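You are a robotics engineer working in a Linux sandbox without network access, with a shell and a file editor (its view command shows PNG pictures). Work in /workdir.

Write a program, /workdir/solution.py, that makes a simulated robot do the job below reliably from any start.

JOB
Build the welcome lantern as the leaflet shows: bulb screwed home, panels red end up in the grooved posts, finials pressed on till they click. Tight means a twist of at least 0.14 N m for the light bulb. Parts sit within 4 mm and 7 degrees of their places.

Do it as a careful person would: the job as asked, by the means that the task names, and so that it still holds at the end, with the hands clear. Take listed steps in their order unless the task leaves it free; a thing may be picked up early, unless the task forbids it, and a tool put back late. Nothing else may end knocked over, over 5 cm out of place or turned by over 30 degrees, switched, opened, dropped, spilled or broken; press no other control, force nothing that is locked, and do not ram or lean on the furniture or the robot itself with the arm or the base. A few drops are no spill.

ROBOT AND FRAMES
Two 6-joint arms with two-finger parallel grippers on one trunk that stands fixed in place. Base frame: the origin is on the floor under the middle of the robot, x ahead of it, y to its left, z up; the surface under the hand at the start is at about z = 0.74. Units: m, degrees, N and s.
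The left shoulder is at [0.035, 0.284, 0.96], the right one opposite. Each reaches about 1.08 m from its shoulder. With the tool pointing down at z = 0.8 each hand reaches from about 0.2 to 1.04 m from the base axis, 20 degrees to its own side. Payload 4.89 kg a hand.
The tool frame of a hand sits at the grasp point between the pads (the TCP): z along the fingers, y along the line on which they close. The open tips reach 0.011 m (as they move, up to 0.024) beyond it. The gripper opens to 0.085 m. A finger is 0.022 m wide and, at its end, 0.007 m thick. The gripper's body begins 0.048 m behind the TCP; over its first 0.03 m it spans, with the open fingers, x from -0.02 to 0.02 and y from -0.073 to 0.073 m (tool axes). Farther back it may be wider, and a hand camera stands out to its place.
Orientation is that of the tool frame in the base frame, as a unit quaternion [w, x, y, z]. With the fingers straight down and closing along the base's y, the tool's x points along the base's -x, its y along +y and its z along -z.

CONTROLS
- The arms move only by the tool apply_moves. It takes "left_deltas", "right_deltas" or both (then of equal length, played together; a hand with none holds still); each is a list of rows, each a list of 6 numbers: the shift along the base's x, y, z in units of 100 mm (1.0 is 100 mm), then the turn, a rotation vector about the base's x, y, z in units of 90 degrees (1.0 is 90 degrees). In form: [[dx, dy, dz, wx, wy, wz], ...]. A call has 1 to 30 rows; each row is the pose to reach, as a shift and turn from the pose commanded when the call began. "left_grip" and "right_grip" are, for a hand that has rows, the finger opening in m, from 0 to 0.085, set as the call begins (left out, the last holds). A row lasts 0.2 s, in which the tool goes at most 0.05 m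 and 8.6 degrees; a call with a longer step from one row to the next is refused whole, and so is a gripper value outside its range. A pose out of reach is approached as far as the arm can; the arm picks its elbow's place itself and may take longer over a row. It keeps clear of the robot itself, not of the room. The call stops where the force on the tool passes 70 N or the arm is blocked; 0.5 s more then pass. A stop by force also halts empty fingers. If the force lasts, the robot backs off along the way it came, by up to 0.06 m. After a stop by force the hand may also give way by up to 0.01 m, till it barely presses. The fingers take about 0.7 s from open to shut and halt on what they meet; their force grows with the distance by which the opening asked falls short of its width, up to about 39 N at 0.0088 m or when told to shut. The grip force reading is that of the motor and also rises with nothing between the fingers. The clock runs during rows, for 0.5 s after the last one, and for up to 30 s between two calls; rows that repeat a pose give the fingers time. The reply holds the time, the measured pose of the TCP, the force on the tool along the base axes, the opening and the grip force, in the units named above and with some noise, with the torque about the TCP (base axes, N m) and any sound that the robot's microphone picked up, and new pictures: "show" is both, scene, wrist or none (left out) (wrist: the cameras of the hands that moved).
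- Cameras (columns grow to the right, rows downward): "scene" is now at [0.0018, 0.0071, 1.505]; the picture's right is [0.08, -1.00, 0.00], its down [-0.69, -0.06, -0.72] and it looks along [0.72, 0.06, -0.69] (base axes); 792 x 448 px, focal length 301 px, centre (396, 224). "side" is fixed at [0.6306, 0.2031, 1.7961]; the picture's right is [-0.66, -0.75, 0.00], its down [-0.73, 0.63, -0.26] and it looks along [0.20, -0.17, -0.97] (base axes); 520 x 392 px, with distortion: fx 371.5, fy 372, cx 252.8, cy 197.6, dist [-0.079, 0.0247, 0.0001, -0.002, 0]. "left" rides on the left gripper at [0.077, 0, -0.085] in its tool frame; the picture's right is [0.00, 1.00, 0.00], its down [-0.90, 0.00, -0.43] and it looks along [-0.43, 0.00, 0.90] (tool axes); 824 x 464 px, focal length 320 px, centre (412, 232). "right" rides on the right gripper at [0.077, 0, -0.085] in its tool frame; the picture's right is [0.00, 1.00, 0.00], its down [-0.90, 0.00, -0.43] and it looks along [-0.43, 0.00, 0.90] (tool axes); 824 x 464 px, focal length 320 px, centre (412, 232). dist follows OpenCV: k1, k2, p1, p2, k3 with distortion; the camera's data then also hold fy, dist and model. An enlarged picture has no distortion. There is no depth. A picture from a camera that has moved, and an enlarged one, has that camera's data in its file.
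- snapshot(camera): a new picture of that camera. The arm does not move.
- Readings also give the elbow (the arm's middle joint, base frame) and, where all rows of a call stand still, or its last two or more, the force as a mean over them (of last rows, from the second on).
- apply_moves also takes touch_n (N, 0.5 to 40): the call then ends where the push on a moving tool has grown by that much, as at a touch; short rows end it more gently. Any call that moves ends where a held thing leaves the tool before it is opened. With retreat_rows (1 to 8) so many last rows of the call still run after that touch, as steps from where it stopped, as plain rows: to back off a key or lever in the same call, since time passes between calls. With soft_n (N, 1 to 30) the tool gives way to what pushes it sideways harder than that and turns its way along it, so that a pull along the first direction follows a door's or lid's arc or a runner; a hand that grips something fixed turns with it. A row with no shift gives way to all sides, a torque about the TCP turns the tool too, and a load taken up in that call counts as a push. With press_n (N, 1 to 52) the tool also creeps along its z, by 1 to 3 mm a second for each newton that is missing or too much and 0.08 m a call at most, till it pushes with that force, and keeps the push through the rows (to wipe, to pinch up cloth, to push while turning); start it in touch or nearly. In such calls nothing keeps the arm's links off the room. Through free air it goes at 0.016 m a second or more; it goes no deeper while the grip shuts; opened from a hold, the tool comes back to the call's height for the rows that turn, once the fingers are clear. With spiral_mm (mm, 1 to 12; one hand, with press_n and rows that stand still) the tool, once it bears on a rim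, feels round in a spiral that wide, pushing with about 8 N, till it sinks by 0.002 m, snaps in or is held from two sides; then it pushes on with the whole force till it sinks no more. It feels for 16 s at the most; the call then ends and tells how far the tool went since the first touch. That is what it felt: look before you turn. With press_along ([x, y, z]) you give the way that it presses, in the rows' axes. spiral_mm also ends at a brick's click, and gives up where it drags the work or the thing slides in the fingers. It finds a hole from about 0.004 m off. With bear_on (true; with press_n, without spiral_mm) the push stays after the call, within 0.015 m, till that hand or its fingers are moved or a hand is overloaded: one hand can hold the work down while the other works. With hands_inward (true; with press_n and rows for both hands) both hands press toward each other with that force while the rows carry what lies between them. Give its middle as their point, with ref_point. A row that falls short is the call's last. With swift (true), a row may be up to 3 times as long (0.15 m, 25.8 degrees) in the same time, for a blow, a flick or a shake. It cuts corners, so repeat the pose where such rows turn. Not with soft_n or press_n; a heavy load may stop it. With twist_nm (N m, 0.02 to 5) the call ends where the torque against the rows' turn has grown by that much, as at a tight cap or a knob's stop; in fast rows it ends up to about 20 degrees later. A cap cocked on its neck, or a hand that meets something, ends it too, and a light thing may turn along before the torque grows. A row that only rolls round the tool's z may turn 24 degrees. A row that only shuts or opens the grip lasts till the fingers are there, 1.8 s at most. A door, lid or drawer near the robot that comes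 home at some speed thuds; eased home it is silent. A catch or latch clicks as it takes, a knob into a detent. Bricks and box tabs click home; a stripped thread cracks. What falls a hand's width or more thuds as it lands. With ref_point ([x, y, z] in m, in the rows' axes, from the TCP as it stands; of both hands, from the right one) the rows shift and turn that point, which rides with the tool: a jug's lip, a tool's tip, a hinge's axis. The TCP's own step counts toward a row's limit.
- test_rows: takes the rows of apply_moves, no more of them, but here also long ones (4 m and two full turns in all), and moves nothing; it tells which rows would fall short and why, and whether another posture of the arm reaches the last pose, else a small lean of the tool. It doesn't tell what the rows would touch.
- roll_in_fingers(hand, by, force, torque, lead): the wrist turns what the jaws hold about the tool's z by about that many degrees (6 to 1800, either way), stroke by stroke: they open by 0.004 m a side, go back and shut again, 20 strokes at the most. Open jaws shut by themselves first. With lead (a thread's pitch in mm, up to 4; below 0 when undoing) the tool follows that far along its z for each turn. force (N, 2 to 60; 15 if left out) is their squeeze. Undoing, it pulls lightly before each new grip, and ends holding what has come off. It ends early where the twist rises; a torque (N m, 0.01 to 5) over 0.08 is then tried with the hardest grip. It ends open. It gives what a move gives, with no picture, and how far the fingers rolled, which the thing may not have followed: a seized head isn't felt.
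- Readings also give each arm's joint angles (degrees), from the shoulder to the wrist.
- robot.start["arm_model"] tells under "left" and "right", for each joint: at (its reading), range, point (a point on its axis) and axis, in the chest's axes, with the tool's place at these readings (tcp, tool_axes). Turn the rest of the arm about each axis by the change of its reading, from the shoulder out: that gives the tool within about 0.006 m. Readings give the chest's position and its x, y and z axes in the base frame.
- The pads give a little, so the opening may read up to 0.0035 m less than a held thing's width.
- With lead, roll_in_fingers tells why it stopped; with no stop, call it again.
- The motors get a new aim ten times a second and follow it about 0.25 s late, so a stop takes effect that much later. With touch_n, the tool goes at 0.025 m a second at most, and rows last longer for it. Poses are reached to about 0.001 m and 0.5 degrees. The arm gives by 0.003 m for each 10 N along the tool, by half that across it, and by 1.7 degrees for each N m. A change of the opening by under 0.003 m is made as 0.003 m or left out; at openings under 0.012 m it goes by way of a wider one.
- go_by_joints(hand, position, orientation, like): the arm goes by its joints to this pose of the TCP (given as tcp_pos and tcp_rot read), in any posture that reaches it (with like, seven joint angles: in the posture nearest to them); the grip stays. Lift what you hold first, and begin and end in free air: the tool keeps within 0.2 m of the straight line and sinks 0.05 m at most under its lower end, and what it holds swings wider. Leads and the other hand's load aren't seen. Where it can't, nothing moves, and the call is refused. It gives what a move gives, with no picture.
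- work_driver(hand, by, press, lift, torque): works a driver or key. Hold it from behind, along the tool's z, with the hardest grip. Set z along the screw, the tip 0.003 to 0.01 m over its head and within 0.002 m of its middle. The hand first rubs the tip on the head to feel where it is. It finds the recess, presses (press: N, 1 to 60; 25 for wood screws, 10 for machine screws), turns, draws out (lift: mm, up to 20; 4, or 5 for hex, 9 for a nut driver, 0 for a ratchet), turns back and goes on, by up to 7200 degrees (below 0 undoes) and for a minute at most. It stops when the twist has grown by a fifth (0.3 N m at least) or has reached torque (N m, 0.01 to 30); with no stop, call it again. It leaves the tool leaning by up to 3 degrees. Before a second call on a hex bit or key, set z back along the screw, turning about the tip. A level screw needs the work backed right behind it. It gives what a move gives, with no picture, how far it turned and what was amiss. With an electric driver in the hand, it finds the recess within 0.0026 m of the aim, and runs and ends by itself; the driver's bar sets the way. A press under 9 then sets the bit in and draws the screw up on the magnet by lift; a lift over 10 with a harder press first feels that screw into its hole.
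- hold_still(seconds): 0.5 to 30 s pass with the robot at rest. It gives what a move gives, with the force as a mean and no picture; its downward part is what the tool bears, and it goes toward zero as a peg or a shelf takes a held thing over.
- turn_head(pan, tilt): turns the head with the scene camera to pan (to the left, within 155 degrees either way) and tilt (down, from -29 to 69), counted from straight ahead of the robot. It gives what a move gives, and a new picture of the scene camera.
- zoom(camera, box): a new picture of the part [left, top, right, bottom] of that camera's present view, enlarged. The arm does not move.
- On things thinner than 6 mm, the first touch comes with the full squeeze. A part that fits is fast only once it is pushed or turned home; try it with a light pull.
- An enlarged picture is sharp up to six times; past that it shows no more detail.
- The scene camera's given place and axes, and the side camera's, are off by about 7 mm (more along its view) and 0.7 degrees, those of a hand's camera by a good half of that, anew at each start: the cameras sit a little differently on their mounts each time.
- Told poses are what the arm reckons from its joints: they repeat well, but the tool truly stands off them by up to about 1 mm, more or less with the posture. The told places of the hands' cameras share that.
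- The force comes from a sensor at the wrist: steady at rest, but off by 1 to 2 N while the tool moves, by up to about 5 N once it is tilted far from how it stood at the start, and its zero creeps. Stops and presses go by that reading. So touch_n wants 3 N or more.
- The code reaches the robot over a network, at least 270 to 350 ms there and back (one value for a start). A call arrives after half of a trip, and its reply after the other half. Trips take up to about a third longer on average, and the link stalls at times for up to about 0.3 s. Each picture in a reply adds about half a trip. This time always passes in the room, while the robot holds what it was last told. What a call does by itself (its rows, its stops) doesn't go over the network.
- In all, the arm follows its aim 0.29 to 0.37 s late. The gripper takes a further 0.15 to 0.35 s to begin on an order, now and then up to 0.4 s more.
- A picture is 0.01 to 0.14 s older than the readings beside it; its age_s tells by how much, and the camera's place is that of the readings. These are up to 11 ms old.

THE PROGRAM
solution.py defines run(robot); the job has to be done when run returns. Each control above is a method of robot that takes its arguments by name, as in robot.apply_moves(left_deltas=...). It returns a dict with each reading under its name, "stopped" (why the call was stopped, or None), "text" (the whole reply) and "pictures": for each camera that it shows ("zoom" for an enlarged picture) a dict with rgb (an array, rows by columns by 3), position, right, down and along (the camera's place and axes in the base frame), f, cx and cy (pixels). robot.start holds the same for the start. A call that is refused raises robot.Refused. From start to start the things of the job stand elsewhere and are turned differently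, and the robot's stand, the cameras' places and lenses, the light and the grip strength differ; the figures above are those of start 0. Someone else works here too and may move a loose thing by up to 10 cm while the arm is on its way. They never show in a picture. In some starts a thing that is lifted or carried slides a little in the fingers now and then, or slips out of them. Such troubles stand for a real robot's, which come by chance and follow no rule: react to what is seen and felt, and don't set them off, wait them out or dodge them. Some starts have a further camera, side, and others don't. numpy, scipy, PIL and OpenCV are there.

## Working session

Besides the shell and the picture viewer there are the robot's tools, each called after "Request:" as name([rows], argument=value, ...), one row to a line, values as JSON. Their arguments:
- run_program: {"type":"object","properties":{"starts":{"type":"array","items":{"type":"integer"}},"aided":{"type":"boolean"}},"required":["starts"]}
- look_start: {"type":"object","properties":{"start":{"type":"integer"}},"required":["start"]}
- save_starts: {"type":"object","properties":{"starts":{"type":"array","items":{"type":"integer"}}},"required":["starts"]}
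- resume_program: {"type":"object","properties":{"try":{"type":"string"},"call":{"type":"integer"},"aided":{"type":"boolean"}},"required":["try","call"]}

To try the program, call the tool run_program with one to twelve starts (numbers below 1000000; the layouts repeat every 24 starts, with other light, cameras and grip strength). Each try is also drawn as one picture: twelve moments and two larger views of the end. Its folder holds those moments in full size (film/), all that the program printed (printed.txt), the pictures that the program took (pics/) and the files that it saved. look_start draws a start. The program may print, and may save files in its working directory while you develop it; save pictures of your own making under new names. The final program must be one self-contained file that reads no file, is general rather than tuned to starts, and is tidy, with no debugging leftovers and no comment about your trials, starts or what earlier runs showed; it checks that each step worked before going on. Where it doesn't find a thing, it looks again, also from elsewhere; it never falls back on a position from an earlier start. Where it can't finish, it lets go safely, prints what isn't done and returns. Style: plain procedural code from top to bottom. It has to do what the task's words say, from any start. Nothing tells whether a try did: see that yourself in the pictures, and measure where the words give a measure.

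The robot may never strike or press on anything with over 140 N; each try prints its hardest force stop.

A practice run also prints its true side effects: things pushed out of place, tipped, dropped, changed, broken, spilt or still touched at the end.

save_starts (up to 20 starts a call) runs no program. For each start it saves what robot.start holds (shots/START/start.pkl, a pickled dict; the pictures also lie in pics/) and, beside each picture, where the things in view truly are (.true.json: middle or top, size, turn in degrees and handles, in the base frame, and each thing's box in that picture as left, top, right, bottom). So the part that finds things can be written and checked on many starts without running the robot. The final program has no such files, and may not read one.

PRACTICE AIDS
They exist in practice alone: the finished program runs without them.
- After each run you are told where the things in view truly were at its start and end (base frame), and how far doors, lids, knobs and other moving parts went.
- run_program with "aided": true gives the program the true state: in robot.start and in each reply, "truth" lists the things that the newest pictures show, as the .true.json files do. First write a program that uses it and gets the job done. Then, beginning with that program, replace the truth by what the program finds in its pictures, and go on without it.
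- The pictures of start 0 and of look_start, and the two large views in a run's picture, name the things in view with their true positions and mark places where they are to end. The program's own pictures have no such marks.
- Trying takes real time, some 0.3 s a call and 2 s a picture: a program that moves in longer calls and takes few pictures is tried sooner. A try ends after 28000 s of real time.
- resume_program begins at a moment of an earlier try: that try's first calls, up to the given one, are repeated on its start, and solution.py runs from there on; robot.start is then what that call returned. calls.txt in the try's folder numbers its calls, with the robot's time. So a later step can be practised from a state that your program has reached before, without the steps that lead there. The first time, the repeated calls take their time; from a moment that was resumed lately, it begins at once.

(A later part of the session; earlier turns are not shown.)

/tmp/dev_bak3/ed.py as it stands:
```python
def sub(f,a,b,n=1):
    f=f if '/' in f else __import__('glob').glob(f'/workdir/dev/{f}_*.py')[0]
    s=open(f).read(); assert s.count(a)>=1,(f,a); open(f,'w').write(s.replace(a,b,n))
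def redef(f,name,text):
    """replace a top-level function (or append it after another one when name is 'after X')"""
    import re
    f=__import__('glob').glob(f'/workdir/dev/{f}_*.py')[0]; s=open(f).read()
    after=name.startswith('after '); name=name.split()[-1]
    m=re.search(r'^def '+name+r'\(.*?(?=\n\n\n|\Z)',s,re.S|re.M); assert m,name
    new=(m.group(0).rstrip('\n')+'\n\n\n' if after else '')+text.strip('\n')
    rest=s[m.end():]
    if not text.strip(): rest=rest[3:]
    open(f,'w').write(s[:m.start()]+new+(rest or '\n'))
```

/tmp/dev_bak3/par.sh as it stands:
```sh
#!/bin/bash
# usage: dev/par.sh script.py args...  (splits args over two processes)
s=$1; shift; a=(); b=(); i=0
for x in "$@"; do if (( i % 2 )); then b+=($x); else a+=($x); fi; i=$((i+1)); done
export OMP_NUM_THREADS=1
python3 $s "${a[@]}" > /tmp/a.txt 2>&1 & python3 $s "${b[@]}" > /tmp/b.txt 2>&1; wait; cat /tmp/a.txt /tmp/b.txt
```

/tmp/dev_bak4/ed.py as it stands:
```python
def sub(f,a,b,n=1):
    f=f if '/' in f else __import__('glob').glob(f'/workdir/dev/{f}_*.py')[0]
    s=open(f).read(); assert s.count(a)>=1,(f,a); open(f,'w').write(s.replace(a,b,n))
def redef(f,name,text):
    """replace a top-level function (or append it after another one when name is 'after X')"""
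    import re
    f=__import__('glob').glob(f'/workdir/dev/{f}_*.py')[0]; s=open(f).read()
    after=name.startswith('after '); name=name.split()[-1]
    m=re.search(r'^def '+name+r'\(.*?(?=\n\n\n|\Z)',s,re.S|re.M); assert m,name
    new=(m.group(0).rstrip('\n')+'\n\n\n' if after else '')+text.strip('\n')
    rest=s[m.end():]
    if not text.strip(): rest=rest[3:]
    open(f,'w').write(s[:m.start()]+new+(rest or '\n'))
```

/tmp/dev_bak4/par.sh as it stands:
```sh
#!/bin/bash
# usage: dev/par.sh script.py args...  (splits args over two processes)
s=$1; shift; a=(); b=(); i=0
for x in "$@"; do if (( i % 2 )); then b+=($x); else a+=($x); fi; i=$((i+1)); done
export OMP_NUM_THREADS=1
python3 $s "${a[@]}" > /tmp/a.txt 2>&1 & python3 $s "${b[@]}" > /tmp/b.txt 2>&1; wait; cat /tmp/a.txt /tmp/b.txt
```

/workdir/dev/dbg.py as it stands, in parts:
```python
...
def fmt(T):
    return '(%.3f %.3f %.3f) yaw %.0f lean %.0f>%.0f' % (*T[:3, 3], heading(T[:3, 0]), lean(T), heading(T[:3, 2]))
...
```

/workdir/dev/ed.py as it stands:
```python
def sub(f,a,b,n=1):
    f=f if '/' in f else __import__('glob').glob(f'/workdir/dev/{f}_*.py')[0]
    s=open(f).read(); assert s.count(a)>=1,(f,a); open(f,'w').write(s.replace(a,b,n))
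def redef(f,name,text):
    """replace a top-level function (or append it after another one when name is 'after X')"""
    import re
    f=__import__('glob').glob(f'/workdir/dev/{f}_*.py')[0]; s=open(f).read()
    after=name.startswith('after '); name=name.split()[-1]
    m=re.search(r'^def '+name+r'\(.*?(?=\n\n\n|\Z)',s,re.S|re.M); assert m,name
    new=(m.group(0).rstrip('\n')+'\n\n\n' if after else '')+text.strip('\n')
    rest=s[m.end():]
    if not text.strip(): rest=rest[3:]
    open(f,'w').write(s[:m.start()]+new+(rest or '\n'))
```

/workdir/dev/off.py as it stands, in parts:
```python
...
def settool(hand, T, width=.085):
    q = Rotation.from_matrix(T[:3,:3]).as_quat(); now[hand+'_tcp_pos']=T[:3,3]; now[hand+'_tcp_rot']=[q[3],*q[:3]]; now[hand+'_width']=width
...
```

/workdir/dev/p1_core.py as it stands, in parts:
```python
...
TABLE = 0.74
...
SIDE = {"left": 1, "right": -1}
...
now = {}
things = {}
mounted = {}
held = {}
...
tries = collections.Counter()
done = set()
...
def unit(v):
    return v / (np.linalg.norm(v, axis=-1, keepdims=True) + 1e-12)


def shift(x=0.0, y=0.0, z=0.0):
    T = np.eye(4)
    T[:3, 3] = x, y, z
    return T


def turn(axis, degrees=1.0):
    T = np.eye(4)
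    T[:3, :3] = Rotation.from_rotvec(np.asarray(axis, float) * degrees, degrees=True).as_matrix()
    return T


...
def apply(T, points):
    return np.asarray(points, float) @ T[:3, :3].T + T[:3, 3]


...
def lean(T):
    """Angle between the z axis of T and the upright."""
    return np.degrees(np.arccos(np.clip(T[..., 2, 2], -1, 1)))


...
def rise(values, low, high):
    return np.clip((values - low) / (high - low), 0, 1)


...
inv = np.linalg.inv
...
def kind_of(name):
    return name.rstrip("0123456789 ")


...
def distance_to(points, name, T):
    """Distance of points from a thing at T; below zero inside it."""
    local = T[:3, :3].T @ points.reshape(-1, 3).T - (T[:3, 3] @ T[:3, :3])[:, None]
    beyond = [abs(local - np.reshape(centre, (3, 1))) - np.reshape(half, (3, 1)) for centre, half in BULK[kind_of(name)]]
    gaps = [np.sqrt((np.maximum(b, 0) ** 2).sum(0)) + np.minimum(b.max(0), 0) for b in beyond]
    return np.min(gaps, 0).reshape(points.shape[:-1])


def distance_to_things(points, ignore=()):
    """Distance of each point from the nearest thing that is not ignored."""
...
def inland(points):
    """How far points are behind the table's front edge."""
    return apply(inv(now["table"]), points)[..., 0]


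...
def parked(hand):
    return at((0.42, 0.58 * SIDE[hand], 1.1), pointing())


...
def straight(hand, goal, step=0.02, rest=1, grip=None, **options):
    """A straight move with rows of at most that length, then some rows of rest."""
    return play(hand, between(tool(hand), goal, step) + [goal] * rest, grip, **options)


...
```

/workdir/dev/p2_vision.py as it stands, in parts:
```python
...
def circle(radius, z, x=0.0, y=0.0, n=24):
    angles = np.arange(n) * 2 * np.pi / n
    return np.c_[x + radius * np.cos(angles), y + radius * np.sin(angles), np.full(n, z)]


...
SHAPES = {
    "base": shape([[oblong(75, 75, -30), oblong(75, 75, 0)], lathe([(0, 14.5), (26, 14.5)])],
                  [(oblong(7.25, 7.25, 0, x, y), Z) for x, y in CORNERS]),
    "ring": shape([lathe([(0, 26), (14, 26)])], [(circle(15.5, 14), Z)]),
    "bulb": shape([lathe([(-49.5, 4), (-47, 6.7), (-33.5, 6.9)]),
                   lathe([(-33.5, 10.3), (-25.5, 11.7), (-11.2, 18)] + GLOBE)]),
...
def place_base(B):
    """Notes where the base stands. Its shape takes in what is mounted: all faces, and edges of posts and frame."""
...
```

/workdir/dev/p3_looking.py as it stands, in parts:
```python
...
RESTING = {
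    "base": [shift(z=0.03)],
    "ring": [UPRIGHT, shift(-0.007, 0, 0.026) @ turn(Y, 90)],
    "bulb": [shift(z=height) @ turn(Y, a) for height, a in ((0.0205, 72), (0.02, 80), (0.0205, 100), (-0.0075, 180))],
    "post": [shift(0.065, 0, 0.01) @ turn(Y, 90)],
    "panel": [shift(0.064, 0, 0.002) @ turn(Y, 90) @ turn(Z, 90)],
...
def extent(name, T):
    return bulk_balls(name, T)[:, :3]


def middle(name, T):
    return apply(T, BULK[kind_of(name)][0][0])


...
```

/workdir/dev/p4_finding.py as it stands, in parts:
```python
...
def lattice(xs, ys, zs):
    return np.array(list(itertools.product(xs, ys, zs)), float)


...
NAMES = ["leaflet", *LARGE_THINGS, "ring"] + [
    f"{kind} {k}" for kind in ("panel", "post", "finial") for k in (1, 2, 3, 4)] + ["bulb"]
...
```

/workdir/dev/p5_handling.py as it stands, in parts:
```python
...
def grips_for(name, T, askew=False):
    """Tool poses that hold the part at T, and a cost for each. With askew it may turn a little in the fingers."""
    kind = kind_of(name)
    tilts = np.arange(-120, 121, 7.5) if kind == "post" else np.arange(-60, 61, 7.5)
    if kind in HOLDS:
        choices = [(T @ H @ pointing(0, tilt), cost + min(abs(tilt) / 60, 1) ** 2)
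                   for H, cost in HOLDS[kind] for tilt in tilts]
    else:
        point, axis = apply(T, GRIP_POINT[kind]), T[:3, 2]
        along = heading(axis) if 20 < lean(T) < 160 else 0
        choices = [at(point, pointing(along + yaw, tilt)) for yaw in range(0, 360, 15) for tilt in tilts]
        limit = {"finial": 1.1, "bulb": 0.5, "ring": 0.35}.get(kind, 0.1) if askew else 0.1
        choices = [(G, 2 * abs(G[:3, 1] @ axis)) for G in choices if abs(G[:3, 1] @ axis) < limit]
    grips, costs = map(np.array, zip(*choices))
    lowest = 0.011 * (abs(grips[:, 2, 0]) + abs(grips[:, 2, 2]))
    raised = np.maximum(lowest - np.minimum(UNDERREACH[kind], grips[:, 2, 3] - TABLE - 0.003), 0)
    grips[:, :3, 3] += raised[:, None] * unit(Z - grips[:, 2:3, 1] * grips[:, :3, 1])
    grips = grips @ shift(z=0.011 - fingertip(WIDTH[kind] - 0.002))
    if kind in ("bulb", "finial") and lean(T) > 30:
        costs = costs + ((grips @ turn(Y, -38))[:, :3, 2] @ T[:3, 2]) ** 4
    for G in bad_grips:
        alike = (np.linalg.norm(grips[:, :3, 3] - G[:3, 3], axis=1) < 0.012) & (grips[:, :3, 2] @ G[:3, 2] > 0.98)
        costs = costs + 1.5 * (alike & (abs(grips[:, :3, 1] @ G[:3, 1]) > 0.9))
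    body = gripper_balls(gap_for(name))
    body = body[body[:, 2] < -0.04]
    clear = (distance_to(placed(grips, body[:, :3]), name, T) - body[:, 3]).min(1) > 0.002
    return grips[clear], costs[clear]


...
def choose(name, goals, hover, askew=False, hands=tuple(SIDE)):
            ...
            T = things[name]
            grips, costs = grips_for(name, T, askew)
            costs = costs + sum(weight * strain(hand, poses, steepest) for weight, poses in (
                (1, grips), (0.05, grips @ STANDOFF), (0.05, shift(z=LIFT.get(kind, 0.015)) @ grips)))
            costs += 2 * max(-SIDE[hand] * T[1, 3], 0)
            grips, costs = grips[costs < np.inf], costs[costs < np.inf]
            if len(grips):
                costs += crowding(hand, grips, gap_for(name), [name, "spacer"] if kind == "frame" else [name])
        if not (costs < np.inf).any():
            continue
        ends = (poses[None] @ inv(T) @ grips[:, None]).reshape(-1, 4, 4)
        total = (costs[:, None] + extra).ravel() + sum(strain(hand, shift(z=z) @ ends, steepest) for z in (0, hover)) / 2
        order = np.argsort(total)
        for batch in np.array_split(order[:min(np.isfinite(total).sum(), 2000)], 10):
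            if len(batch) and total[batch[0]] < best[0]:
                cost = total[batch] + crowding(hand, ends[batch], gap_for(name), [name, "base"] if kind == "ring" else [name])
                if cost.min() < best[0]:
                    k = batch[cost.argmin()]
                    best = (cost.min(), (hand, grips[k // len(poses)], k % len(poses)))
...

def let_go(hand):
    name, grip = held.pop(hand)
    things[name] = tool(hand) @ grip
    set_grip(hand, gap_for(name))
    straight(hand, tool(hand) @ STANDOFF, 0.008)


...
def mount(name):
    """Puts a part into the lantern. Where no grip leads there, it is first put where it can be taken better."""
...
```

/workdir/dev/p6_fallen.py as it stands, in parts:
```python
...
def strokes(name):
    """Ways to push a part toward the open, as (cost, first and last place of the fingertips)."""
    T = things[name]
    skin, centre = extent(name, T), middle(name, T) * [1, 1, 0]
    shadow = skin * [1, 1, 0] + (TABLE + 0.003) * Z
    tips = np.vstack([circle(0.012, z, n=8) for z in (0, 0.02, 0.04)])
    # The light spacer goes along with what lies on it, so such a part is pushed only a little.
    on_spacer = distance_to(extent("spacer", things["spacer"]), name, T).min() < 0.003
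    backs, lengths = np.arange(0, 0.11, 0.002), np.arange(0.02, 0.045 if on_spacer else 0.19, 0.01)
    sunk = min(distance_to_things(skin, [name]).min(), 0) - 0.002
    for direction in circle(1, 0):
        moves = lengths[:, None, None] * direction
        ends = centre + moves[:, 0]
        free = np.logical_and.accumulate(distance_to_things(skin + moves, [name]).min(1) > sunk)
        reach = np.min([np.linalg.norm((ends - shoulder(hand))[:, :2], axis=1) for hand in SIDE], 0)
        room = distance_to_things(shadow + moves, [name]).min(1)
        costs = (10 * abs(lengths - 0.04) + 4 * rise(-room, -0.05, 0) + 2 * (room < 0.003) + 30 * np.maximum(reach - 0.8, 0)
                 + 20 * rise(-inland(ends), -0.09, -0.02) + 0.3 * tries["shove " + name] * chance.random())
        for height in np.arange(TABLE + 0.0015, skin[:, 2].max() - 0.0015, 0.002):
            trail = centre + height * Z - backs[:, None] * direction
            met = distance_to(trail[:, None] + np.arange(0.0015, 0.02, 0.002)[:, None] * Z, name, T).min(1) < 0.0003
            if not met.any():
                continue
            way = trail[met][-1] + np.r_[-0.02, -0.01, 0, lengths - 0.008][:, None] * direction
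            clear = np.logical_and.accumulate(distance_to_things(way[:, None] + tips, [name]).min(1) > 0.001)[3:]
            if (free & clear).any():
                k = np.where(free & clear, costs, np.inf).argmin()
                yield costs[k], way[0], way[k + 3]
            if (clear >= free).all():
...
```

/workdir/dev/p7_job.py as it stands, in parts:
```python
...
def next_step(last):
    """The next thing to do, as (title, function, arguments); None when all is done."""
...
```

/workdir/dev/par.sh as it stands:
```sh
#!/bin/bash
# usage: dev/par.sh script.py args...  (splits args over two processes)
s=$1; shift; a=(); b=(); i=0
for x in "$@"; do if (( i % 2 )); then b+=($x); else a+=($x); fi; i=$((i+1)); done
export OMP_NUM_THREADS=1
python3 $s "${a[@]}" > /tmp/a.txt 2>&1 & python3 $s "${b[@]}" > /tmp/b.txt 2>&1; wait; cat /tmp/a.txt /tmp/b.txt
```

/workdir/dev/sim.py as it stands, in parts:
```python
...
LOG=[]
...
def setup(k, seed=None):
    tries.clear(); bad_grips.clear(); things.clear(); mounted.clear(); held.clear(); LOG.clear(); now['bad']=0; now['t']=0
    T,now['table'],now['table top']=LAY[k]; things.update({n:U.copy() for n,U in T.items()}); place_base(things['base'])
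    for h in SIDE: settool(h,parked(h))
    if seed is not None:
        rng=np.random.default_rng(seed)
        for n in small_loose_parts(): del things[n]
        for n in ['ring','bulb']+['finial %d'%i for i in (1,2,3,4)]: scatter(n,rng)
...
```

View /tmp/m.png

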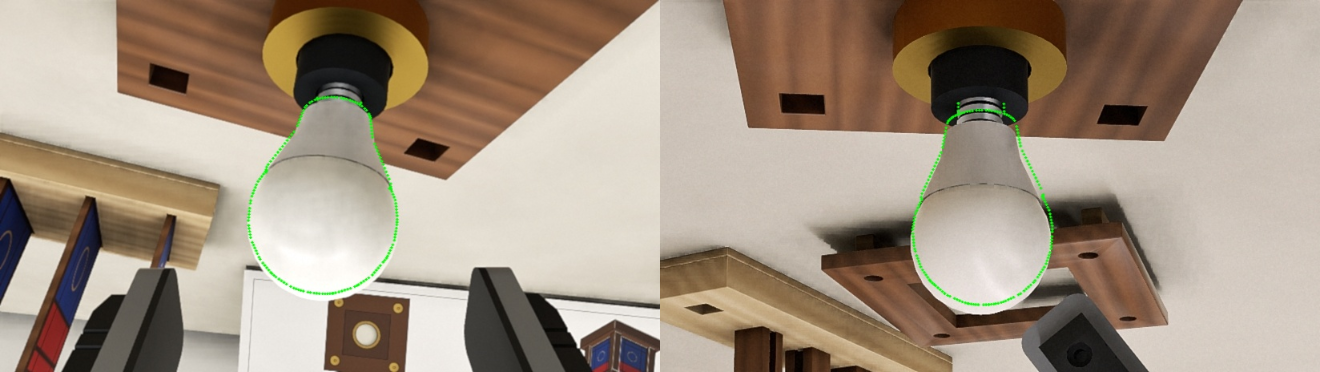

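```bash
cd /workdir && cat dev/sim.py | head -70; sed -n 30,150p dev/p3_looking.py
```

```text
# planning-only simulator: perfect knowledge, no pictures
exec(open('/workdir/dev/off.py').read())
import time
LOG=[]
def log(*a): LOG.append(' '.join(map(str,a)))
def note(*a): pass
def call(control, **a):
    now['text']=''; now['t']=now.get('t',0)+1; stopped=None
    if control=='apply_moves':
        for h in SIDE:
            if h+'_deltas' in a:
                r=np.array(a[h+'_deltas'][-1]); T=tool(h); w=opening(h)
                if h+'_grip' in a:
                    w=a[h+'_grip']
                    if w==0 and now.get('aim'): w=WIDTH[kind_of(now['aim'])]
                settool(h, at(T[:3,3]+r[:3]/10, turn(r[3:]*90)@T), w)
                if not within_reach(posture(h,tool(h)),0.817)[0]: log('UNREACH',h,fmt(tool(h)@DOWN)); now['bad']=now.get('bad',0)+1
        if 'press_n' in a: now['clicked']=True
    if control=='roll_in_fingers': stopped='torque asked for'
    return {'stopped':stopped,'text':''}
for h in SIDE: now[h+'_force']=[0,0,0]; now[h+'_grip_force']=0
now['ncall']=0
def save_state(tag): pass
def take_picture(hand, points=None, margin=0): return camera_at(hand, tool(hand), opening(hand))
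def examine(name, views): now['aim']=taken_by(name,things[name]); return len(views)>1
def read_grooves(name, views): return True
def measure_held(hand): pass
def find_base_again(hand):
    look_from_elsewhere(hand,'base',things['base'],[]); place_base(things['base'])
def bulb_height(hand):
    look_from_elsewhere(hand, "bulb", things['bulb'], [], SLANTED); return 0.0606
def lower(hand, goal): straight(hand, goal); return 0.0
def check_standing(hand, name): pass
def look_again(): raise RuntimeError('lost')
LAY=pickle.load(open('/workdir/dev/layouts.pkl','rb'))
def setup(k, seed=None):
    tries.clear(); bad_grips.clear(); things.clear(); mounted.clear(); held.clear(); LOG.clear(); now['bad']=0; now['t']=0
    T,now['table'],now['table top']=LAY[k]; things.update({n:U.copy() for n,U in T.items()}); place_base(things['base'])
    for h in SIDE: settool(h,parked(h))
    if seed is not None:
        rng=np.random.default_rng(seed)
        for n in small_loose_parts(): del things[n]
        for n in ['ring','bulb']+['finial %d'%i for i in (1,2,3,4)]: scatter(n,rng)
def scatter(n,rng,box=((.61,-.45),(1.04,.33)),room=0.025,rest=None):
    things.pop(n,None)
    while True:
        R=RESTING[kind_of(n)][int(n=='finial 3')] if rest is None else rest
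        U=shift(*rng.uniform(*box),TABLE)@turn(Z,rng.uniform(0,360))@R
        P=extent(n,U)
        if distance_to_things(P).min()>room and inland(P).min()>.02 and np.hypot(*U[:2,3])<1.06: things[n]=U; return
def go(until=None):
    done.clear(); done.add('survey'); out=[]
    while (step:=next_step(None)) and len(out)<2:
        title,action,args=step
        if title==until: break
        tries[title]+=1
        if tries[title]>5: out.append(title+' loops'); break
        log('=====',title); where=fmt(things[title]) if title in things else ''
        try: action(*args); done.add(title)
        except Trouble as e:
            out.append(f'{title} {where}: {e}'); come_clear()
    return out
if __name__=='__main__':
    for a in sys.argv[1:]:
        k,seed=(list(map(int,a.split(':')))+[None])[:2]
        t0=time.time(); setup(k,seed); out=go()
        print(a,out or 'ok','aside',[l.split('(')[0].split('down')[1].strip() for l in LOG if 'set down' in l],'unreach',now['bad'],'%.0fs'%(time.time()-t0),flush=True)


def viewpoints(hand, point, distance, slants):
    """The hand's camera in all free places from which it faces the point; slants are (tilt, roll) of the tool."""
    for far in (distance, 1.3 * distance, 1.7 * distance):
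        back = shift(0.233 * far - 0.077, 0, 0.085 - 0.972 * far)
        poses = np.array([at(point, pointing(yaw, tilt)) @ turn(Z, roll) @ back
                          for tilt, roll in slants for yaw in range(-170, 180, 20)])
        poses = poses[within_reach(posture(hand, poses), ARM_SPAN - 0.01)]
        if len(poses):
            poses = poses[clearance(hand, posture(hand, poses), 0.085) > 0.03]
        if len(poses) > 2:
            break
    if not len(poses):
        raise Trouble("there is no place to look from")
    return [camera_at(hand, T) for T in poses]


def in_sight(camera, name, T):
    """The share of the part's outline that the camera would see."""
    return len(outline(camera, name, T, 40)[0]) / 40


def look_from_elsewhere(hand, name, T, views, slants=STEEP + SLANTED, margin=0.015):
    """A picture of the part from the viewpoint close at hand that adds most to the views taken so far."""
    point, points = middle(name, T), extent(name, T)
    faces = {"post": [0, 1], "panel": [1]}.get(kind_of(name))

    def merit(camera):
        sight = unit(camera["told"][:3, 3] - point)
        change = [min(np.linalg.norm(sight - unit(v["told"][:3, 3] - point)), 0.6)
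                  + min(apart(camera["tool"], v["tool"])[1], 90) / 250 for v in views]
        sides = min(*abs(sight @ T[:3, faces]), 0.5) if faces and views else 0
        return (min(change, default=3 * sight[2]) + 2 * sides + in_sight(camera, name, T)
                - apart(camera["tool"], tool(hand))[1] / 600)

    cameras = viewpoints(hand, point, 0.2 + np.ptp(points, axis=0).max() / 2, slants)
    travel(hand, max(cameras, key=merit)["tool"], 0.085)
    return take_picture(hand, points, margin)


def calibrate(hand):
    """Finds how the hand's camera really sits on its mount, from pictures of the base at differing slants."""
    park(OTHER[hand])
    views, B = [], things["base"]
    for slant in ((0, 0), (35, 0), (30, 90), (35, 180), (30, -90), (20, 0)):
        try:
            view = look_from_elsewhere(hand, "base", B, views, [slant], 0.02)
        except Trouble:
            continue
        sight = unit(B[:3, 3] - view["pose"][:3, 3])
        guesses = [shift(*sight * d) @ turn_about(B, a) for a in (0, -3, 3, -6, 6) for d in np.arange(-0.024, 0.025, 0.006)]
        view["base"], share = best_fit("base", guesses, [view], UPRIGHT, (0.02, 0.02, 0.02, 1, 1, 8), (X, Y), 0.025)
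        log('  cal view', hand, round(share, 2)) #D
        if share > 0.6:
            views.append(view)
    if len(views) < 4:
        raise Trouble("the base is not where it was seen")

    def posed(values):
        error = nudge(values[:6])
        return ({"base": turn_about(shift(*values[6:8]) @ B, values[8])},
                [dict(view, pose=view["told"] @ error) for view in views])

    spread = np.array([0.008] * 3 + [0.4] * 3 + [0.02, 0.02, 5])

    def misses(x):
        poses, cameras = posed(x * spread)
        return np.concatenate([x] + [(project(camera, extent("base", poses["base"])[::9])
                                      - project(view, extent("base", view["base"])[::9])).ravel()
                                     for camera, view in zip(cameras, views)])

    first = least_squares(misses, np.zeros(9), loss="soft_l1").x * spread
    values, shares = adjust(["base"], views, lambda v: posed(first + v), spread / 3, (5, 3, 3))
    log('calibrated', hand, len(views), (first + values).round(4).tolist(), shares) #D
    if shares["base"] < 0.65:
        raise Trouble("the pictures of the base do not agree")
    mount_error[hand] = nudge((first + values)[:6])
    things.update(posed(first + values)[0])


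def turn_about(T, degrees, point=None):
    """T, turned about the upright through the point (its own origin if none is given)."""
    point = T[:3, 3] if point is None else point
    return shift(*point) @ turn(Z, degrees) @ shift(*-point) @ T


def lookalikes(name, T, askew=False):
    """Poses that colours hardly tell from T: a panel's lean, an upturned bulb, a post's ends and, with askew, its roll."""
    kind = kind_of(name)
    if kind == "panel" and lean(T) < 9:
        return [at(T[:3, 3], turn(Z, heading(T[:3, 0])) @ turn(X, a)) for a in (0, -2.7, 2.7, -5.4, 5.4)]
    if kind == "bulb":
        return [T, shift(*T[:2, 3], TABLE) @ RESTING[kind][-1]]
    if kind != "post":
        return [T]
    ends = [UPRIGHT] if lean(T) < 10 else [UPRIGHT, shift(z=-0.065) @ turn(X, 180) @ shift(z=0.065)]
    return [T @ U @ turn(Z, a) for U in ends for a in range(0, 90, 18 if askew else 90)]


def groove_marks(view, name, T):
    """For each of the post's four sides, how much darker its middle is than its flanks; nan where it is not seen."""
    marks = np.full(4, np.nan)
    view = dict(view, around=dict(view["around"], **{name: T}))
    for side in range(4):
        S = T @ turn(Z, 90 * side)
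        rows = np.array([[apply(S, (0.01, y, z)) for z in np.linspace(-0.105, -0.008, 16)]
                         for y in (-0.0063, 0.0063, -0.0018, -0.0006, 0.0006, 0.0018)])
        pixels = project(view, rows)
        seen = ((pixels > 2) & (pixels < view["size"] - 2)).all((0, 2))
        seen &= ~hidden(view, rows.reshape(-1, 3)).reshape(6, -1).any(0)
        sight = unit(view["pose"][:3, 3] - rows[0, 8]) @ S[:3, :3]
        if sight[0] > max(0.2, 0.5 * abs(sight[1])) and seen.sum() > 3:
            tones = np.log(sample(view["tone"], pixels).sum(2)[:, seen])
            marks[side] = np.median(tones[:2].min(0) - tones[2:], axis=1).max()
    return marks


def read_grooves(name, T, views):
    """The post's pose, turned so that its x and y axes point out of the grooves; and whether that is clear."""
    marks = np.array([groove_marks(view, name, T) for view in views])
```

```bash
cd /workdir && cat > dev/t27.py <<'E'
# planning only: parts dropped close to things. args kind:layout:count
__name__='x'; exec(open('/workdir/dev/sim.py').read())
import copy
_shove=shove
def shove(name):
    T=things[name]; _shove(name); m=np.array(list(map(float,LOG[-1].split('[')[1].split(']')[0].split())))
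    things[name]=shift(*(m-0.02*unit(m)))@T
    if name.startswith(('finial','ring')) and things[name][2,3]>TABLE+.02 and distance_to_things(middle(name,things[name])[None]*[1,1,0]+(TABLE+.01)*Z,[name])[0]>0:
        things[name]=shift(z=-(things[name][2,3]-TABLE-(0 if lean(T)<10 else .0083)))@things[name]
def exact(name,U):
    return apply(U,SHAPES[kind_of(name)]['faces'].reshape(-1,3)) if kind_of(name) in ('finial','ring','bulb') else extent(name,U)
for a in sys.argv[1:]:
    kind,k,count=a.split(':'); k=int(k); setup(k)
    for n in NAMES:
        if kind_of(n)==kind: name=n
    done.clear(); done.add('survey')
    while sum(kind_of(n)==kind and n not in mounted for n in NAMES)>1 or now.get('turn')!=kind or next_step(None)[1]!=mount or now['turn']!=kind:
        title,action,args=next_step(None)
        if action==mount and kind_of(title)==kind and sum(kind_of(n)==kind and n not in mounted for n in NAMES)==1: break
        tries[title]+=1; action(*args); done.add(title)
    name=[n for n in NAMES if kind_of(n)==kind and n not in mounted][0]
    saved=copy.deepcopy((things,mounted)); rng=np.random.default_rng(k+int(os.environ.get('S',0))); stat=collections.Counter(); t0=time.time()
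    for i in range(int(count)):
        things.clear(); mounted.clear(); held.clear(); tries.clear(); things.update(copy.deepcopy(saved[0])); mounted.update(saved[1]); place_base(things['base']); del things[name]
        for h in SIDE: settool(h,parked(h))
        ledge=kind=='finial' and i%5==4
        while True:
            R=RESTING[kind][int(kind=='finial' and rng.random()<.25)]
            near=things['base'][:2,3]+rng.uniform(-.17,.17,2) if i%2==0 or ledge else rng.uniform((.6,-.45),(1.03,.5))
            U=shift(*near,TABLE+.03*ledge)@turn(Z,rng.uniform(0,360))@R; P=exact(name,U)
            if ledge:
                if .06<abs(middle(name,inv(things['base'])@U)[:2]).max()<.074 and distance_to_things(P,['base']).min()>0: break
            elif 0<distance_to_things(P).min()<.008 and inland(P).min()>.01 and np.hypot(*U[:2,3])<1.06: break
        things[name]=U; LOG.clear(); by=min((n for n in things if n!=name),key=lambda n:distance_to(P,n,things[n]).min()); res='loops'
        for step in range(6):
            try: mount(name)
            except Trouble as e: res=str(e); break
            if name in mounted: res='ok'; break
        how=''.join('S' if 'shove' in l else 'a' if 'set down' in l else '' for l in LOG)
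        stat[res+' '+how]+=1
        if res!='ok': print('  ',a,i,'ledge' if ledge else by,fmt(U),'local',(middle(name,inv(things[by])@U)*1000).round(),how,res,flush=True)
    print(a,dict(stat),'%.0fs'%(time.time()-t0),flush=True)
E
time dev/par.sh dev/t27.py finial:0:20 finial:1:20 finial:2:20 finial:3:20
```

```text
Traceback (most recent call last):
  File "/workdir/dev/t27.py", line 20, in <module>
    tries[title]+=1; action(*args); done.add(title)
                     ~~~~~~^^^^^^^
  File "/workdir/dev/p7_job.py", line 52, in bring_base_near
    hand = take("base", lambda: goals, 0.025)
  File "/workdir/dev/p5_handling.py", line 166, in take
    views = inspect(hand, name)
  File "/workdir/dev/p3_looking.py", line 191, in inspect
    if examine(name, views):
       ~~~~~~~^^^^^^^^^^^^^
  File "<string>", line 25, in examine
NameError: name 'taken_by' is not defined
Traceback (most recent call last):
  File "/workdir/dev/t27.py", line 20, in <module>
    tries[title]+=1; action(*args); done.add(title)
                     ~~~~~~^^^^^^^
  File "/workdir/dev/p7_job.py", line 48, in bring_base_near
    lay_aside(name, spots[0] + lattice(*[np.linspace(-0.11, 0.11, 5)] * 2, [0]))
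    ~~~~~~~~~^^^^^^^^^^^^^^^^^^^^^^^^^^^^^^^^^^^^^^^^^^^^^^^^^^^^^^^^^^^^^^^^^^^
  File "/workdir/dev/p5_handling.py", line 255, in lay_aside
    hand = take(name, lambda: goals, 0.015, askew=True)
  File "/workdir/dev/p5_handling.py", line 166, in take
    views = inspect(hand, name)
  File "/workdir/dev/p3_looking.py", line 191, in inspect
    if examine(name, views):
       ~~~~~~~^^^^^^^^^^^^^
  File "<string>", line 25, in examine
NameError: name 'taken_by' is not defined
real	0m1.691s
user	0m1.487s
sys	0m0.255s
```

```bash
cd /workdir && sed -n 150,280p dev/p3_looking.py | grep -v '#D$'; sed -i "s/taken_by(name,things\[name\])/name/; s/^def read_grooves(name, views): return True/def read_grooves(name, T, views): return T, True/" dev/sim.py; time dev/par.sh dev/t27.py finial:0:20 finial:1:20 finial:2:20 finial:3:20
```

```text
    marks = np.array([groove_marks(view, name, T) for view in views])
    said = np.nan_to_num(np.clip((marks - 0.17) / 0.14, -1, 1)).sum(0)
    x, y = said[0] - said[2], said[1] - said[3]
    return T @ turn(Z, heading(np.where([x < 0, y < 0], -1, 1)) - 45), min(abs(x), abs(y)) > 0.6


def examine(name, views):
    """Measures a loose part anew from all of these views. Tells whether they leave no doubt about its pose."""
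    kind, T = kind_of(name), things[name]
    guesses = [turn_about(U, a, middle(name, T)) for U in lookalikes(name, T) for a in (0, -5, 5)]
    if kind in ("finial", "bulb") and len(views) < 3:
        guesses += [turn_about(T, a, middle(name, T)) for a in range(12, 360, 12)]
        spot = shift(*middle(name, T)[:2], TABLE)
        guesses += [spot @ turn(Z, a) @ R for R in RESTING[kind] for a in range(0, 360 if round(lean(R)) % 180 else 1, 12)]
    starts = likely_poses(name, guesses, views, (X, Y), 0.012, 5)
    T, share = max((refine(name, U, views, UPRIGHT, (0.004, 0.004, 0, 0, 0, 6), (12, 7, 4, 3, 3)) for U in starts),
                   key=lambda fit: fit[1])
    sure = len(views) > 1
    if sure:
        tried = [(T, (5, 3, 3))] + [(U, (16, 11, 7, 5, 3, 3)) for U in starts[:3]]
        U, better = max((refine(name, U, views, UPRIGHT, [0.004] * 3 + [12] * 3, radii) for U, radii in tried),
                        key=lambda fit: fit[1])
        T = U if better > share + 0.04 else T
        if kind == "post":
            T, sure = read_grooves(name, T, views)
        share = refine(name, T, views[-1:], UPRIGHT, [0.0005] * 3 + [0] * 3, (4, 3))[1]
    if share < (0.5 if sure else 0.25):
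        doubted.append((name, things.pop(name)))
        raise Trouble(f"the {kind} is not where it was seen")
    things[name] = T
    return sure


def inspect(hand, name):
    """Looks at a loose part from above and from aside, and at a post till its grooves are clear."""
    park(OTHER[hand])
    views = []
    for _ in range(4):
        views.append(look_from_elsewhere(hand, name, things[name], views))
        if examine(name, views):
            return views
    raise Trouble("the grooves of a post cannot be made out")


def watch(hand):
    """Brings the other hand's camera to where it sees the held part, as far as may be along the line of the grip."""
    name, grip = held[hand]
    T = tool(hand) @ grip
    point = (middle(name, T) + things["base"][:3, 3] + 0.05 * Z) / 2

    def merit(camera):
        sight = unit(camera["told"][:3, 3] - middle(name, T))
        squarely = min(abs(sight @ tool(hand)[:3, 1]), 0.4 if kind_of(name) in ("finial", "ring") else 0.7)
        return (squarely + 1.5 * in_sight(camera, name, T) + 0.7 * in_sight(camera, "base", things["base"])
                - 0.1 * strain(OTHER[hand], camera["tool"])[0] - apart(camera["tool"], tool(OTHER[hand]))[1] / 900)

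    cameras = viewpoints(OTHER[hand], point, 0.37, ((32, 0), (44, 0), (56, 0)))
    with contextlib.suppress(InTheWay):
        travel(OTHER[hand], max(cameras, key=merit)["tool"], 0.085)


def fit_base(view, span=0.005):
    B = things["base"]
    return best_fit("base", [turn_about(B, a) for a in (0, -1.5, 1.5)], [view], UPRIGHT,
                    (0.003, 0.003, 0.001, 0, 0, 2), (X, Y), span, 2)


def onto_pin(B, finial, views):
    """The lantern's pose, shifted by as much as the pin under the held finial stands off its place."""
    place = min((B @ poses[0] for poses in PLACES["finial"]), key=lambda T: apart(T, finial)[0])
    views = [dict(view, around={"finial": finial, "frame": B @ mounted["frame"][1]}) for view in views]
    pin, share = best_fit("pin", [place], views, UPRIGHT, (0.0015, 0.0015, 0.0003, 0, 0, 0), (X, Y), 0.002, 1)
    return shift(*difference(place, pin)[0][:2]) @ B if share > 0.4 else B


def fit_held(hand, views):
    """From pictures of the held part and of the lantern by both cameras: the poses of both, and how well they fit."""
    name, grip = held[hand]
    F = tool(hand)
    (theirs, their_share), (own, own_share) = fit_base(views[2]), fit_base(views[3])
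    offset = own[:3, 3] - theirs[:3, 3]
    if min(their_share, own_share) < 0.5 or np.linalg.norm(offset) > 0.004:
        own, offset = own if own_share > their_share else theirs, np.zeros(3)
    B = at(own[:3, 3] * [1, 1, 0] + things["base"][2, 3] * Z, own)

    def cameras(change):
        return [dict(view, pose=shift(*(offset + change) * (view["hand"] != hand)) @ view["pose"],
                     around=dict(view["around"], base=B)) for view in views]

    pivot = F @ shift(z=0.012)
    seats_in_hand, spread = [grip], [0.003, 0.0005, 0.003, 0.5, 3, 0.7]
    if kind_of(name) in BELLY:
        belly, sideways = shift(z=BELLY[kind_of(name)]), unit(np.cross(grip[1, :3], Z))
        seats_in_hand = [grip @ belly @ turn(sideways, a) @ inv(belly) for a in (0, -5, 5, -10, 10, -15, 15)]
        spread = [0.003, 0.001, 0.003, 3, 3, 3]
    if kind_of(name) in ("post", "panel"):
        seats_in_hand = [inv(F) @ shift(z=-slid) @ F @ grip for slid in (0, 0.015, 0.03)]
    guesses = [pivot @ turn(Y, a) @ inv(pivot) @ F @ G for a in sorted(range(-36, 37, 3), key=abs) for G in seats_in_hand]
    found, _ = best_fit(name, guesses, cameras(0)[:2], F, spread, (F[:3, 0], F[:3, 2]), 0.009, 3 + len(guesses) // 40)

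    def posed(values):
        return ({"base": turn_about(shift(*values[6:8]) @ B, values[8]),
                 name: pivot @ nudge(values[:6]) @ inv(pivot) @ found}, cameras(values[9:]))

    values, shares = adjust(["base", name], views, posed, spread + [0.001, 0.001, 1] + [0.0008] * 3, (5, 3, 3))
    poses, cameras = posed(values)
    if kind_of(name) == "finial":
        poses["base"] = onto_pin(poses["base"], poses[name], cameras[:2])
    return poses, shares


def measure_held(hand):
    """Measures, with both hands' cameras, how the part sits in the fingers and where the lantern stands."""
    name, grip = held[hand]
    lantern = np.vstack([extent(part, things[part]) for part in ["base", *mounted]])
    views = [take_picture(h, points) for points in (extent(name, tool(hand) @ grip), lantern) for h in (OTHER[hand], hand)]
    poses, shares = fit_held(hand, views)
    if shares["base"] < 0.45:
        raise Trouble("the base is not where it was seen")
    place_base(poses["base"])
    if shares[name] > 0.45:
        held[hand] = (name, inv(tool(hand)) @ poses[name])
   finial:0:20 3 base (0.795 -0.041 0.748) yaw -149 lean 84>-149 local [ 88.  -8. -20.] S the finial is out of reach
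   finial:0:20 6 base (0.621 0.016 0.740) yaw -44 lean 0>0 local [-86. -28. -18.]  the finial is out of reach
   finial:0:20 7 base (0.675 -0.081 0.740) yaw -116 lean 0>0 local [  6. -88. -18.] S the finial is out of reach
   finial:0:20 9 ledge (0.781 -0.012 0.778) yaw 41 lean 84>41 local [73. 34. 10.] S the finial is out of reach
   finial:0:20 14 ledge (0.735 0.080 0.778) yaw -128 lean 84>-128 local [ -17.   15. -118.] S the finial is out of reach
   finial:0:20 18 panel rack (0.831 -0.152 0.748) yaw -45 lean 84>-45 local [-26. 113.  10.]  the finial is out of reach
finial:0:20 {'ok a': 8, 'ok S': 1, 'the finial is out of reach S': 4, 'ok ': 5, 'the finial is out of reach ': 2} 37s
   finial:2:20 1 post rack (0.873 0.444 0.748) yaw 55 lean 84>55 local [-47. 104.  10.]  the finial is out of reach
   finial:2:20 4 ledge (0.646 -0.054 0.778) yaw 93 lean 84>93 local [-31.  71.  10.] S the finial is out of reach
   finial:2:20 5 panel rack (0.835 -0.337 0.740) yaw 99 lean 0>0 local [ 23. 111.  12.]  the finial is out of reach
   finial:2:20 9 ledge (0.712 -0.067 0.778) yaw -161 lean 84>-161 local [-69.  20.  10.] S the finial is out of reach
   finial:2:20 11 panel rack (0.834 -0.337 0.740) yaw 110 lean 0>0 local [ 25. 111.  12.]  the finial is out of reach
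   finial:2:20 13 post rack (0.965 0.358 0.748) yaw 64 lean 84>64 local [48. 24. 10.] S the finial is out of reach
   finial:2:20 14 ledge (0.699 0.071 0.770) yaw 21 lean 0>0 local [72. -1. 12.] S the finial is out of reach
   finial:2:20 15 leaflet (0.996 0.078 0.748) yaw 46 lean 84>46 local [-13. -43.   4.] SSSS the finial is out of reach
finial:2:20 {'ok a': 9, 'the finial is out of reach ': 3, 'ok ': 1, 'the finial is out of reach S': 4, 'ok S': 1, 'ok Sa': 1, 'the finial is out of reach SSSS': 1} 59s
   finial:1:20 2 base (0.784 -0.076 0.740) yaw 48 lean 0>0 local [-64. -85. -18.]  the finial is out of reach
   finial:1:20 4 ledge (0.787 -0.037 0.778) yaw -152 lean 84>-152 local [-32. -72.  10.] S the finial is out of reach
   finial:1:20 8 base (0.694 -0.084 0.740) yaw 75 lean 0>0 local [-85.   2. -18.]  the finial is out of reach
   finial:1:20 9 ledge (0.634 -0.015 0.770) yaw -23 lean 0>0 local [-27.  73.  12.] S the finial is out of reach
   finial:1:20 14 ledge (0.700 0.074 0.778) yaw -11 lean 84>-11 local [71.  9. 10.] S the finial is out of reach
   finial:1:20 18 base (0.702 0.086 0.748) yaw 150 lean 84>150 local [ 88.  33. -20.]  the finial is out of reach
   finial:1:20 19 ledge (0.699 0.081 0.778) yaw -52 lean 84>-52 local [70. 15. 10.] S the finial is out of reach
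finial:1:20 {'ok Sa': 1, 'ok ': 4, 'the finial is out of reach ': 3, 'ok a': 5, 'the finial is out of reach S': 4, 'ok S': 3} 42s
   finial:3:20 0 base (0.728 0.084 0.748) yaw -16 lean 84>-16 local [ 15.  85. -20.]  the finial is out of reach
   finial:3:20 4 ledge (0.709 -0.068 0.770) yaw 29 lean 0>0 local [ 11. -67.  12.]  the finial is out of reach
   finial:3:20 5 panel rack (1.007 -0.290 0.748) yaw 92 lean 84>92 local [-72. -34.  10.]  the finial is out of reach
   finial:3:20 9 ledge (0.642 0.007 0.778) yaw -114 lean 84>-114 local [-71. -16.  10.] S the finial is out of reach
   finial:3:20 10 post rack (0.874 0.128 0.740) yaw 162 lean 0>0 local [ 15. 136.  12.]  the finial is out of reach
   finial:3:20 12 base (0.621 -0.016 0.740) yaw -130 lean 0>0 local [-84. -32. -18.]  the finial is out of reach
   finial:3:20 14 ledge (0.631 -0.025 0.778) yaw 62 lean 84>62 local [-70. -27.  10.] S the finial is out of reach
   finial:3:20 17 base (0.637 0.078 0.740) yaw 9 lean 0>0 local [-85.  64. -18.]  the finial is out of reach
   finial:3:20 19 ledge (0.639 0.002 0.770) yaw 133 lean 0>0 local [-71. -11.  12.] S the finial is out of reach
finial:3:20 {'the finial is out of reach ': 6, 'ok a': 9, 'the finial is out of reach S': 3, 'ok ': 2} 41s
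real	2m6.572s
user	3m34.540s
sys	0m3.042s
```

```bash
cd /workdir && cat > /tmp/e.py <<'E'
exec(open('/workdir/dev/ed.py').read())
sub('p5','''        choices = [(G, 2 * abs(G[:3, 1] @ axis)) for G in choices if abs(G[:3, 1] @ axis) < limit]
''','''        offsets = lattice((0, -0.006, 0.006), [0], (0, -0.005)) if askew else [(0, 0, 0)]
        choices = [(G @ shift(*offset), 2 * slant + (0.7 < slant < 0.99) + 200 * np.linalg.norm(offset))
                   for G in choices if (slant := abs(G[:3, 1] @ axis)) < limit for offset in offsets]
''')
sub('p5',"With askew it may turn a little in the fingers.","With askew it may sit slanted or off centre.")
sub('p5','''            let_go(hand)
            return
        straight(hand, above @ aim''','''            let_go(hand)
            things[name] = shift(z=max(-left, 0)) @ things[name]
            return
        straight(hand, above @ aim''')
sub('/workdir/dev/t27.py','(TABLE+.01)*Z,[name])[0]>0:','(TABLE+.01)*Z,[name])[0]>-.003:\n        out=unit((middle(name,things[name])-things["base"][:3,3])*[1,1,0])\n        while distance_to_things(exact(name,shift(z=-.03)@things[name]),[name]).min()<.004: things[name]=shift(*out*.002)@things[name]')
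E
python /tmp/e.py; time dev/par.sh dev/t27.py finial:0:20 finial:1:20 finial:2:20 finial:3:20
```

```text
finial:0:20 {'ok a': 15, 'ok ': 5} 115s
   finial:2:20 4 ledge (0.646 -0.054 0.778) yaw 93 lean 84>93 local [-31.  71.  10.] S the finial is out of reach
finial:2:20 {'ok a': 18, 'ok ': 1, 'the finial is out of reach S': 1} 122s
   finial:1:20 4 ledge (0.787 -0.037 0.778) yaw -152 lean 84>-152 local [-32. -72.  10.] S the finial is out of reach
finial:1:20 {'ok a': 15, 'ok ': 4, 'the finial is out of reach S': 1} 131s
   finial:3:20 14 ledge (0.631 -0.025 0.778) yaw 62 lean 84>62 local [-70. -27.  10.] S the finial is out of reach
finial:3:20 {'ok a': 17, 'ok ': 2, 'the finial is out of reach S': 1} 122s
real	4m49.001s
user	7m13.794s
sys	0m50.251s
```

```bash
cd /workdir && cat > /tmp/e.py <<'E'
exec(open('/workdir/dev/ed.py').read())
sub('p5','''        if not (costs < np.inf).any():
            continue
''','''        cheapest = np.argsort(costs)[:min(np.isfinite(costs).sum(), 400)]
        grips, costs = grips[cheapest], costs[cheapest]
        if not len(grips):
            continue
''')
sub('p6','circle(0.012, z, n=8)','circle(0.009, z, n=8)')
sub('p6','''        for height in np.arange(TABLE + 0.0015, skin[:, 2].max() - 0.0015, 0.002):
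            trail = centre + height * Z - backs[:, None] * direction
''','''        for height in np.arange(TABLE + 0.0015, skin[:, 2].max() - 0.0015, 0.002):
            trail = centre + aside * np.cross(Z, direction) + height * Z - backs[:, None] * direction
''')
sub('p6','''    for direction in circle(1, 0):
''','''    for direction, aside in itertools.product(circle(1, 0), (0, -0.006, 0.006)):
''')
sub('p6','''+ 20 * rise(-inland(ends), -0.09, -0.02) + 0.3''','''+ 20 * rise(-inland(ends), -0.09, -0.02) + 200 * abs(aside) + 0.3''')
E
python /tmp/e.py; time S=7 dev/par.sh dev/t27.py finial:4:20 finial:5:20 bulb:6:20 bulb:7:20 ring:8:20 ring:9:20 post:10:20 post:11:20
```

```text
finial:4:20 {'ok a': 15, 'ok ': 5} 42s
bulb:6:20 {'ok ': 8, 'ok S': 3, 'ok a': 9} 33s
   ring:8:20 9 frame (0.690 0.189 0.740) yaw -97 lean 0>0 local [-35.  75. -15.] SS the ring is out of reach
ring:8:20 {'ok ': 16, 'ok a': 3, 'the ring is out of reach SS': 1} 33s
   post:10:20 1 frame (0.779 0.066 0.750) yaw -95 lean 90>-95 local [-93.  30. -12.] SSSSSS loops
post:10:20 {'ok S': 1, 'loops SSSSSS': 1, 'ok a': 4, 'ok ': 14} 59s
   finial:5:20 4 ledge (0.639 -0.050 0.778) yaw 77 lean 84>77 local [71. 33. 10.] S the finial is out of reach
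   finial:5:20 9 ledge (0.774 0.029 0.778) yaw -80 lean 84>-80 local [-68. -12.  10.] S the finial is out of reach
   finial:5:20 19 ledge (0.775 -0.005 0.778) yaw 55 lean 84>55 local [-72.   1.  10.] S the finial is out of reach
finial:5:20 {'ok a': 12, 'ok ': 5, 'the finial is out of reach S': 3} 60s
bulb:7:20 {'ok ': 14, 'ok a': 6} 23s
   ring:9:20 8 frame (0.703 0.140 0.740) yaw 166 lean 0>0 local [ 14. -65. -15.]  the ring is out of reach
   ring:9:20 12 frame (0.709 0.152 0.740) yaw -130 lean 0>0 local [ 17. -51. -15.]  the ring is out of reach
   ring:9:20 18 frame (0.679 0.150 0.740) yaw -5 lean 0>0 local [-12. -61. -15.] S the ring is out of reach
ring:9:20 {'ok ': 17, 'the ring is out of reach ': 2, 'the ring is out of reach S': 1} 58s
   post:11:20 12 base (0.812 -0.048 0.750) yaw -169 lean 90>-169 local [ 128. -111.  -20.] SSSSSS loops
   post:11:20 16 finial 4 (0.821 -0.039 0.750) yaw 37 lean 90>37 local [ 69. -53.  10.]  the post is out of reach
post:11:20 {'ok a': 4, 'ok ': 12, 'ok S': 1, 'loops SSSSSS': 1, 'ok SSS': 1, 'the post is out of reach ': 1} 55s
real	3m46.521s
user	6m53.482s
sys	0m3.484s
```

```bash
cd /workdir && for f in runs/0{2[0-9],3[0-9]}_*/log.txt; do grep -H "^SLIP" $f | sed 's/runs.//; s/.log.txt:SLIP//; s/yaw.*after//' ; done | sort -k2,2 -s | awk '{$1=$1};1' | paste - - | column -t -s$'\t'; ls runs | cut -c1-3 | uniq -c | tail -18 | tr '\n' ' '
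```

```text
     12 019       3 020       1 021       1 022       1 023      12 024      12 025       1 026       1 027       1 028       1 029       1 030      12 031       1 032      12 033       1 034       1 035      12 036 bash: column: command not found
```

```bash
cd /workdir && for f in runs/0{19,24,25,31,33,36}_*/log.txt; do grep -H "^SLIP" $f | sed 's/runs.//; s/_start/:/; s/.log.txt:SLIP//; s/yaw.*after//; s/ at / /' ; done | sort -k2,2 -s | awk '{$1=$1};1' | paste - - 
```

```text
025:104 base (0.710 0.000 0.791) 5.7 s	019:48 finial 3 (0.679 -0.204 0.824) 6.8 s
019:48 finial 3 (0.762 -0.364 0.841) 4.9 s	025:100 finial 1 (0.762 -0.268 0.777) 4.3 s
025:102 finial 4 (0.830 0.138 0.925) 7.5 s	025:103 finial 4 (0.829 0.035 0.948) 8.6 s
025:106 finial 3 (0.722 -0.520 0.762) 1.6 s	031:122 finial 2 (0.906 -0.159 0.811) 4.3 s
031:123 finial 1 (0.740 -0.130 0.888) 6.8 s	031:123 finial 2 (0.720 -0.439 0.813) 3.8 s
031:124 finial 3 (0.726 -0.200 0.919) 5.9 s	031:126 finial 2 (0.749 -0.125 0.948) 11.4 s
031:126 finial 2 (0.726 -0.077 0.932) 5.3 s	031:126 finial 4 (0.875 -0.004 0.899) 7.5 s
036:12 finial 1 (0.667 -0.065 0.937) 6.6 s	036:15 finial 2 (0.965 -0.072 0.808) 3.9 s
036:15 finial 4 (1.024 -0.124 0.763) 1.8 s	036:20 finial 3 (0.719 -0.044 0.792) 4.6 s
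031:124 frame (0.732 -0.029 0.987) 5.4 s	031:130 frame (0.709 -0.037 0.939) 6.3 s
025:103 panel 4 (0.815 0.003 1.034) 6.8 s	025:99 panel 4 (0.921 -0.269 0.951) 4.0 s
031:131 panel 2 (0.872 -0.151 0.903) 2.6 s	031:131 panel 4 (0.663 -0.026 1.053) 48.1 s
033:153 panel 3 (0.864 -0.366 1.015) 4.7 s	036:12 panel 4 (0.774 0.013 1.054) 7.0 s
036:19 panel 4 (0.797 -0.063 1.085) 5.9 s	036:20 panel 2 (0.827 -0.008 1.032) 5.4 s
019:49 post 1 (0.765 0.067 1.009) 4.7 s	024:74 post 1 (0.774 0.258 0.951) 6.7 s
024:80 post 3 (0.765 0.094 1.085) 5.4 s	025:102 post 3 (0.808 0.291 0.944) 5.0 s
031:124 post 1 (0.728 0.188 0.952) 5.2 s	031:126 post 1 (0.904 0.451 1.011) 4.5 s
036:12 post 1 (0.670 0.068 1.008) 7.0 s	019:48 ring (0.634 -0.237 0.755) 1.7 s
033:149 ring (0.728 0.282 0.813) 4.6 s	
```

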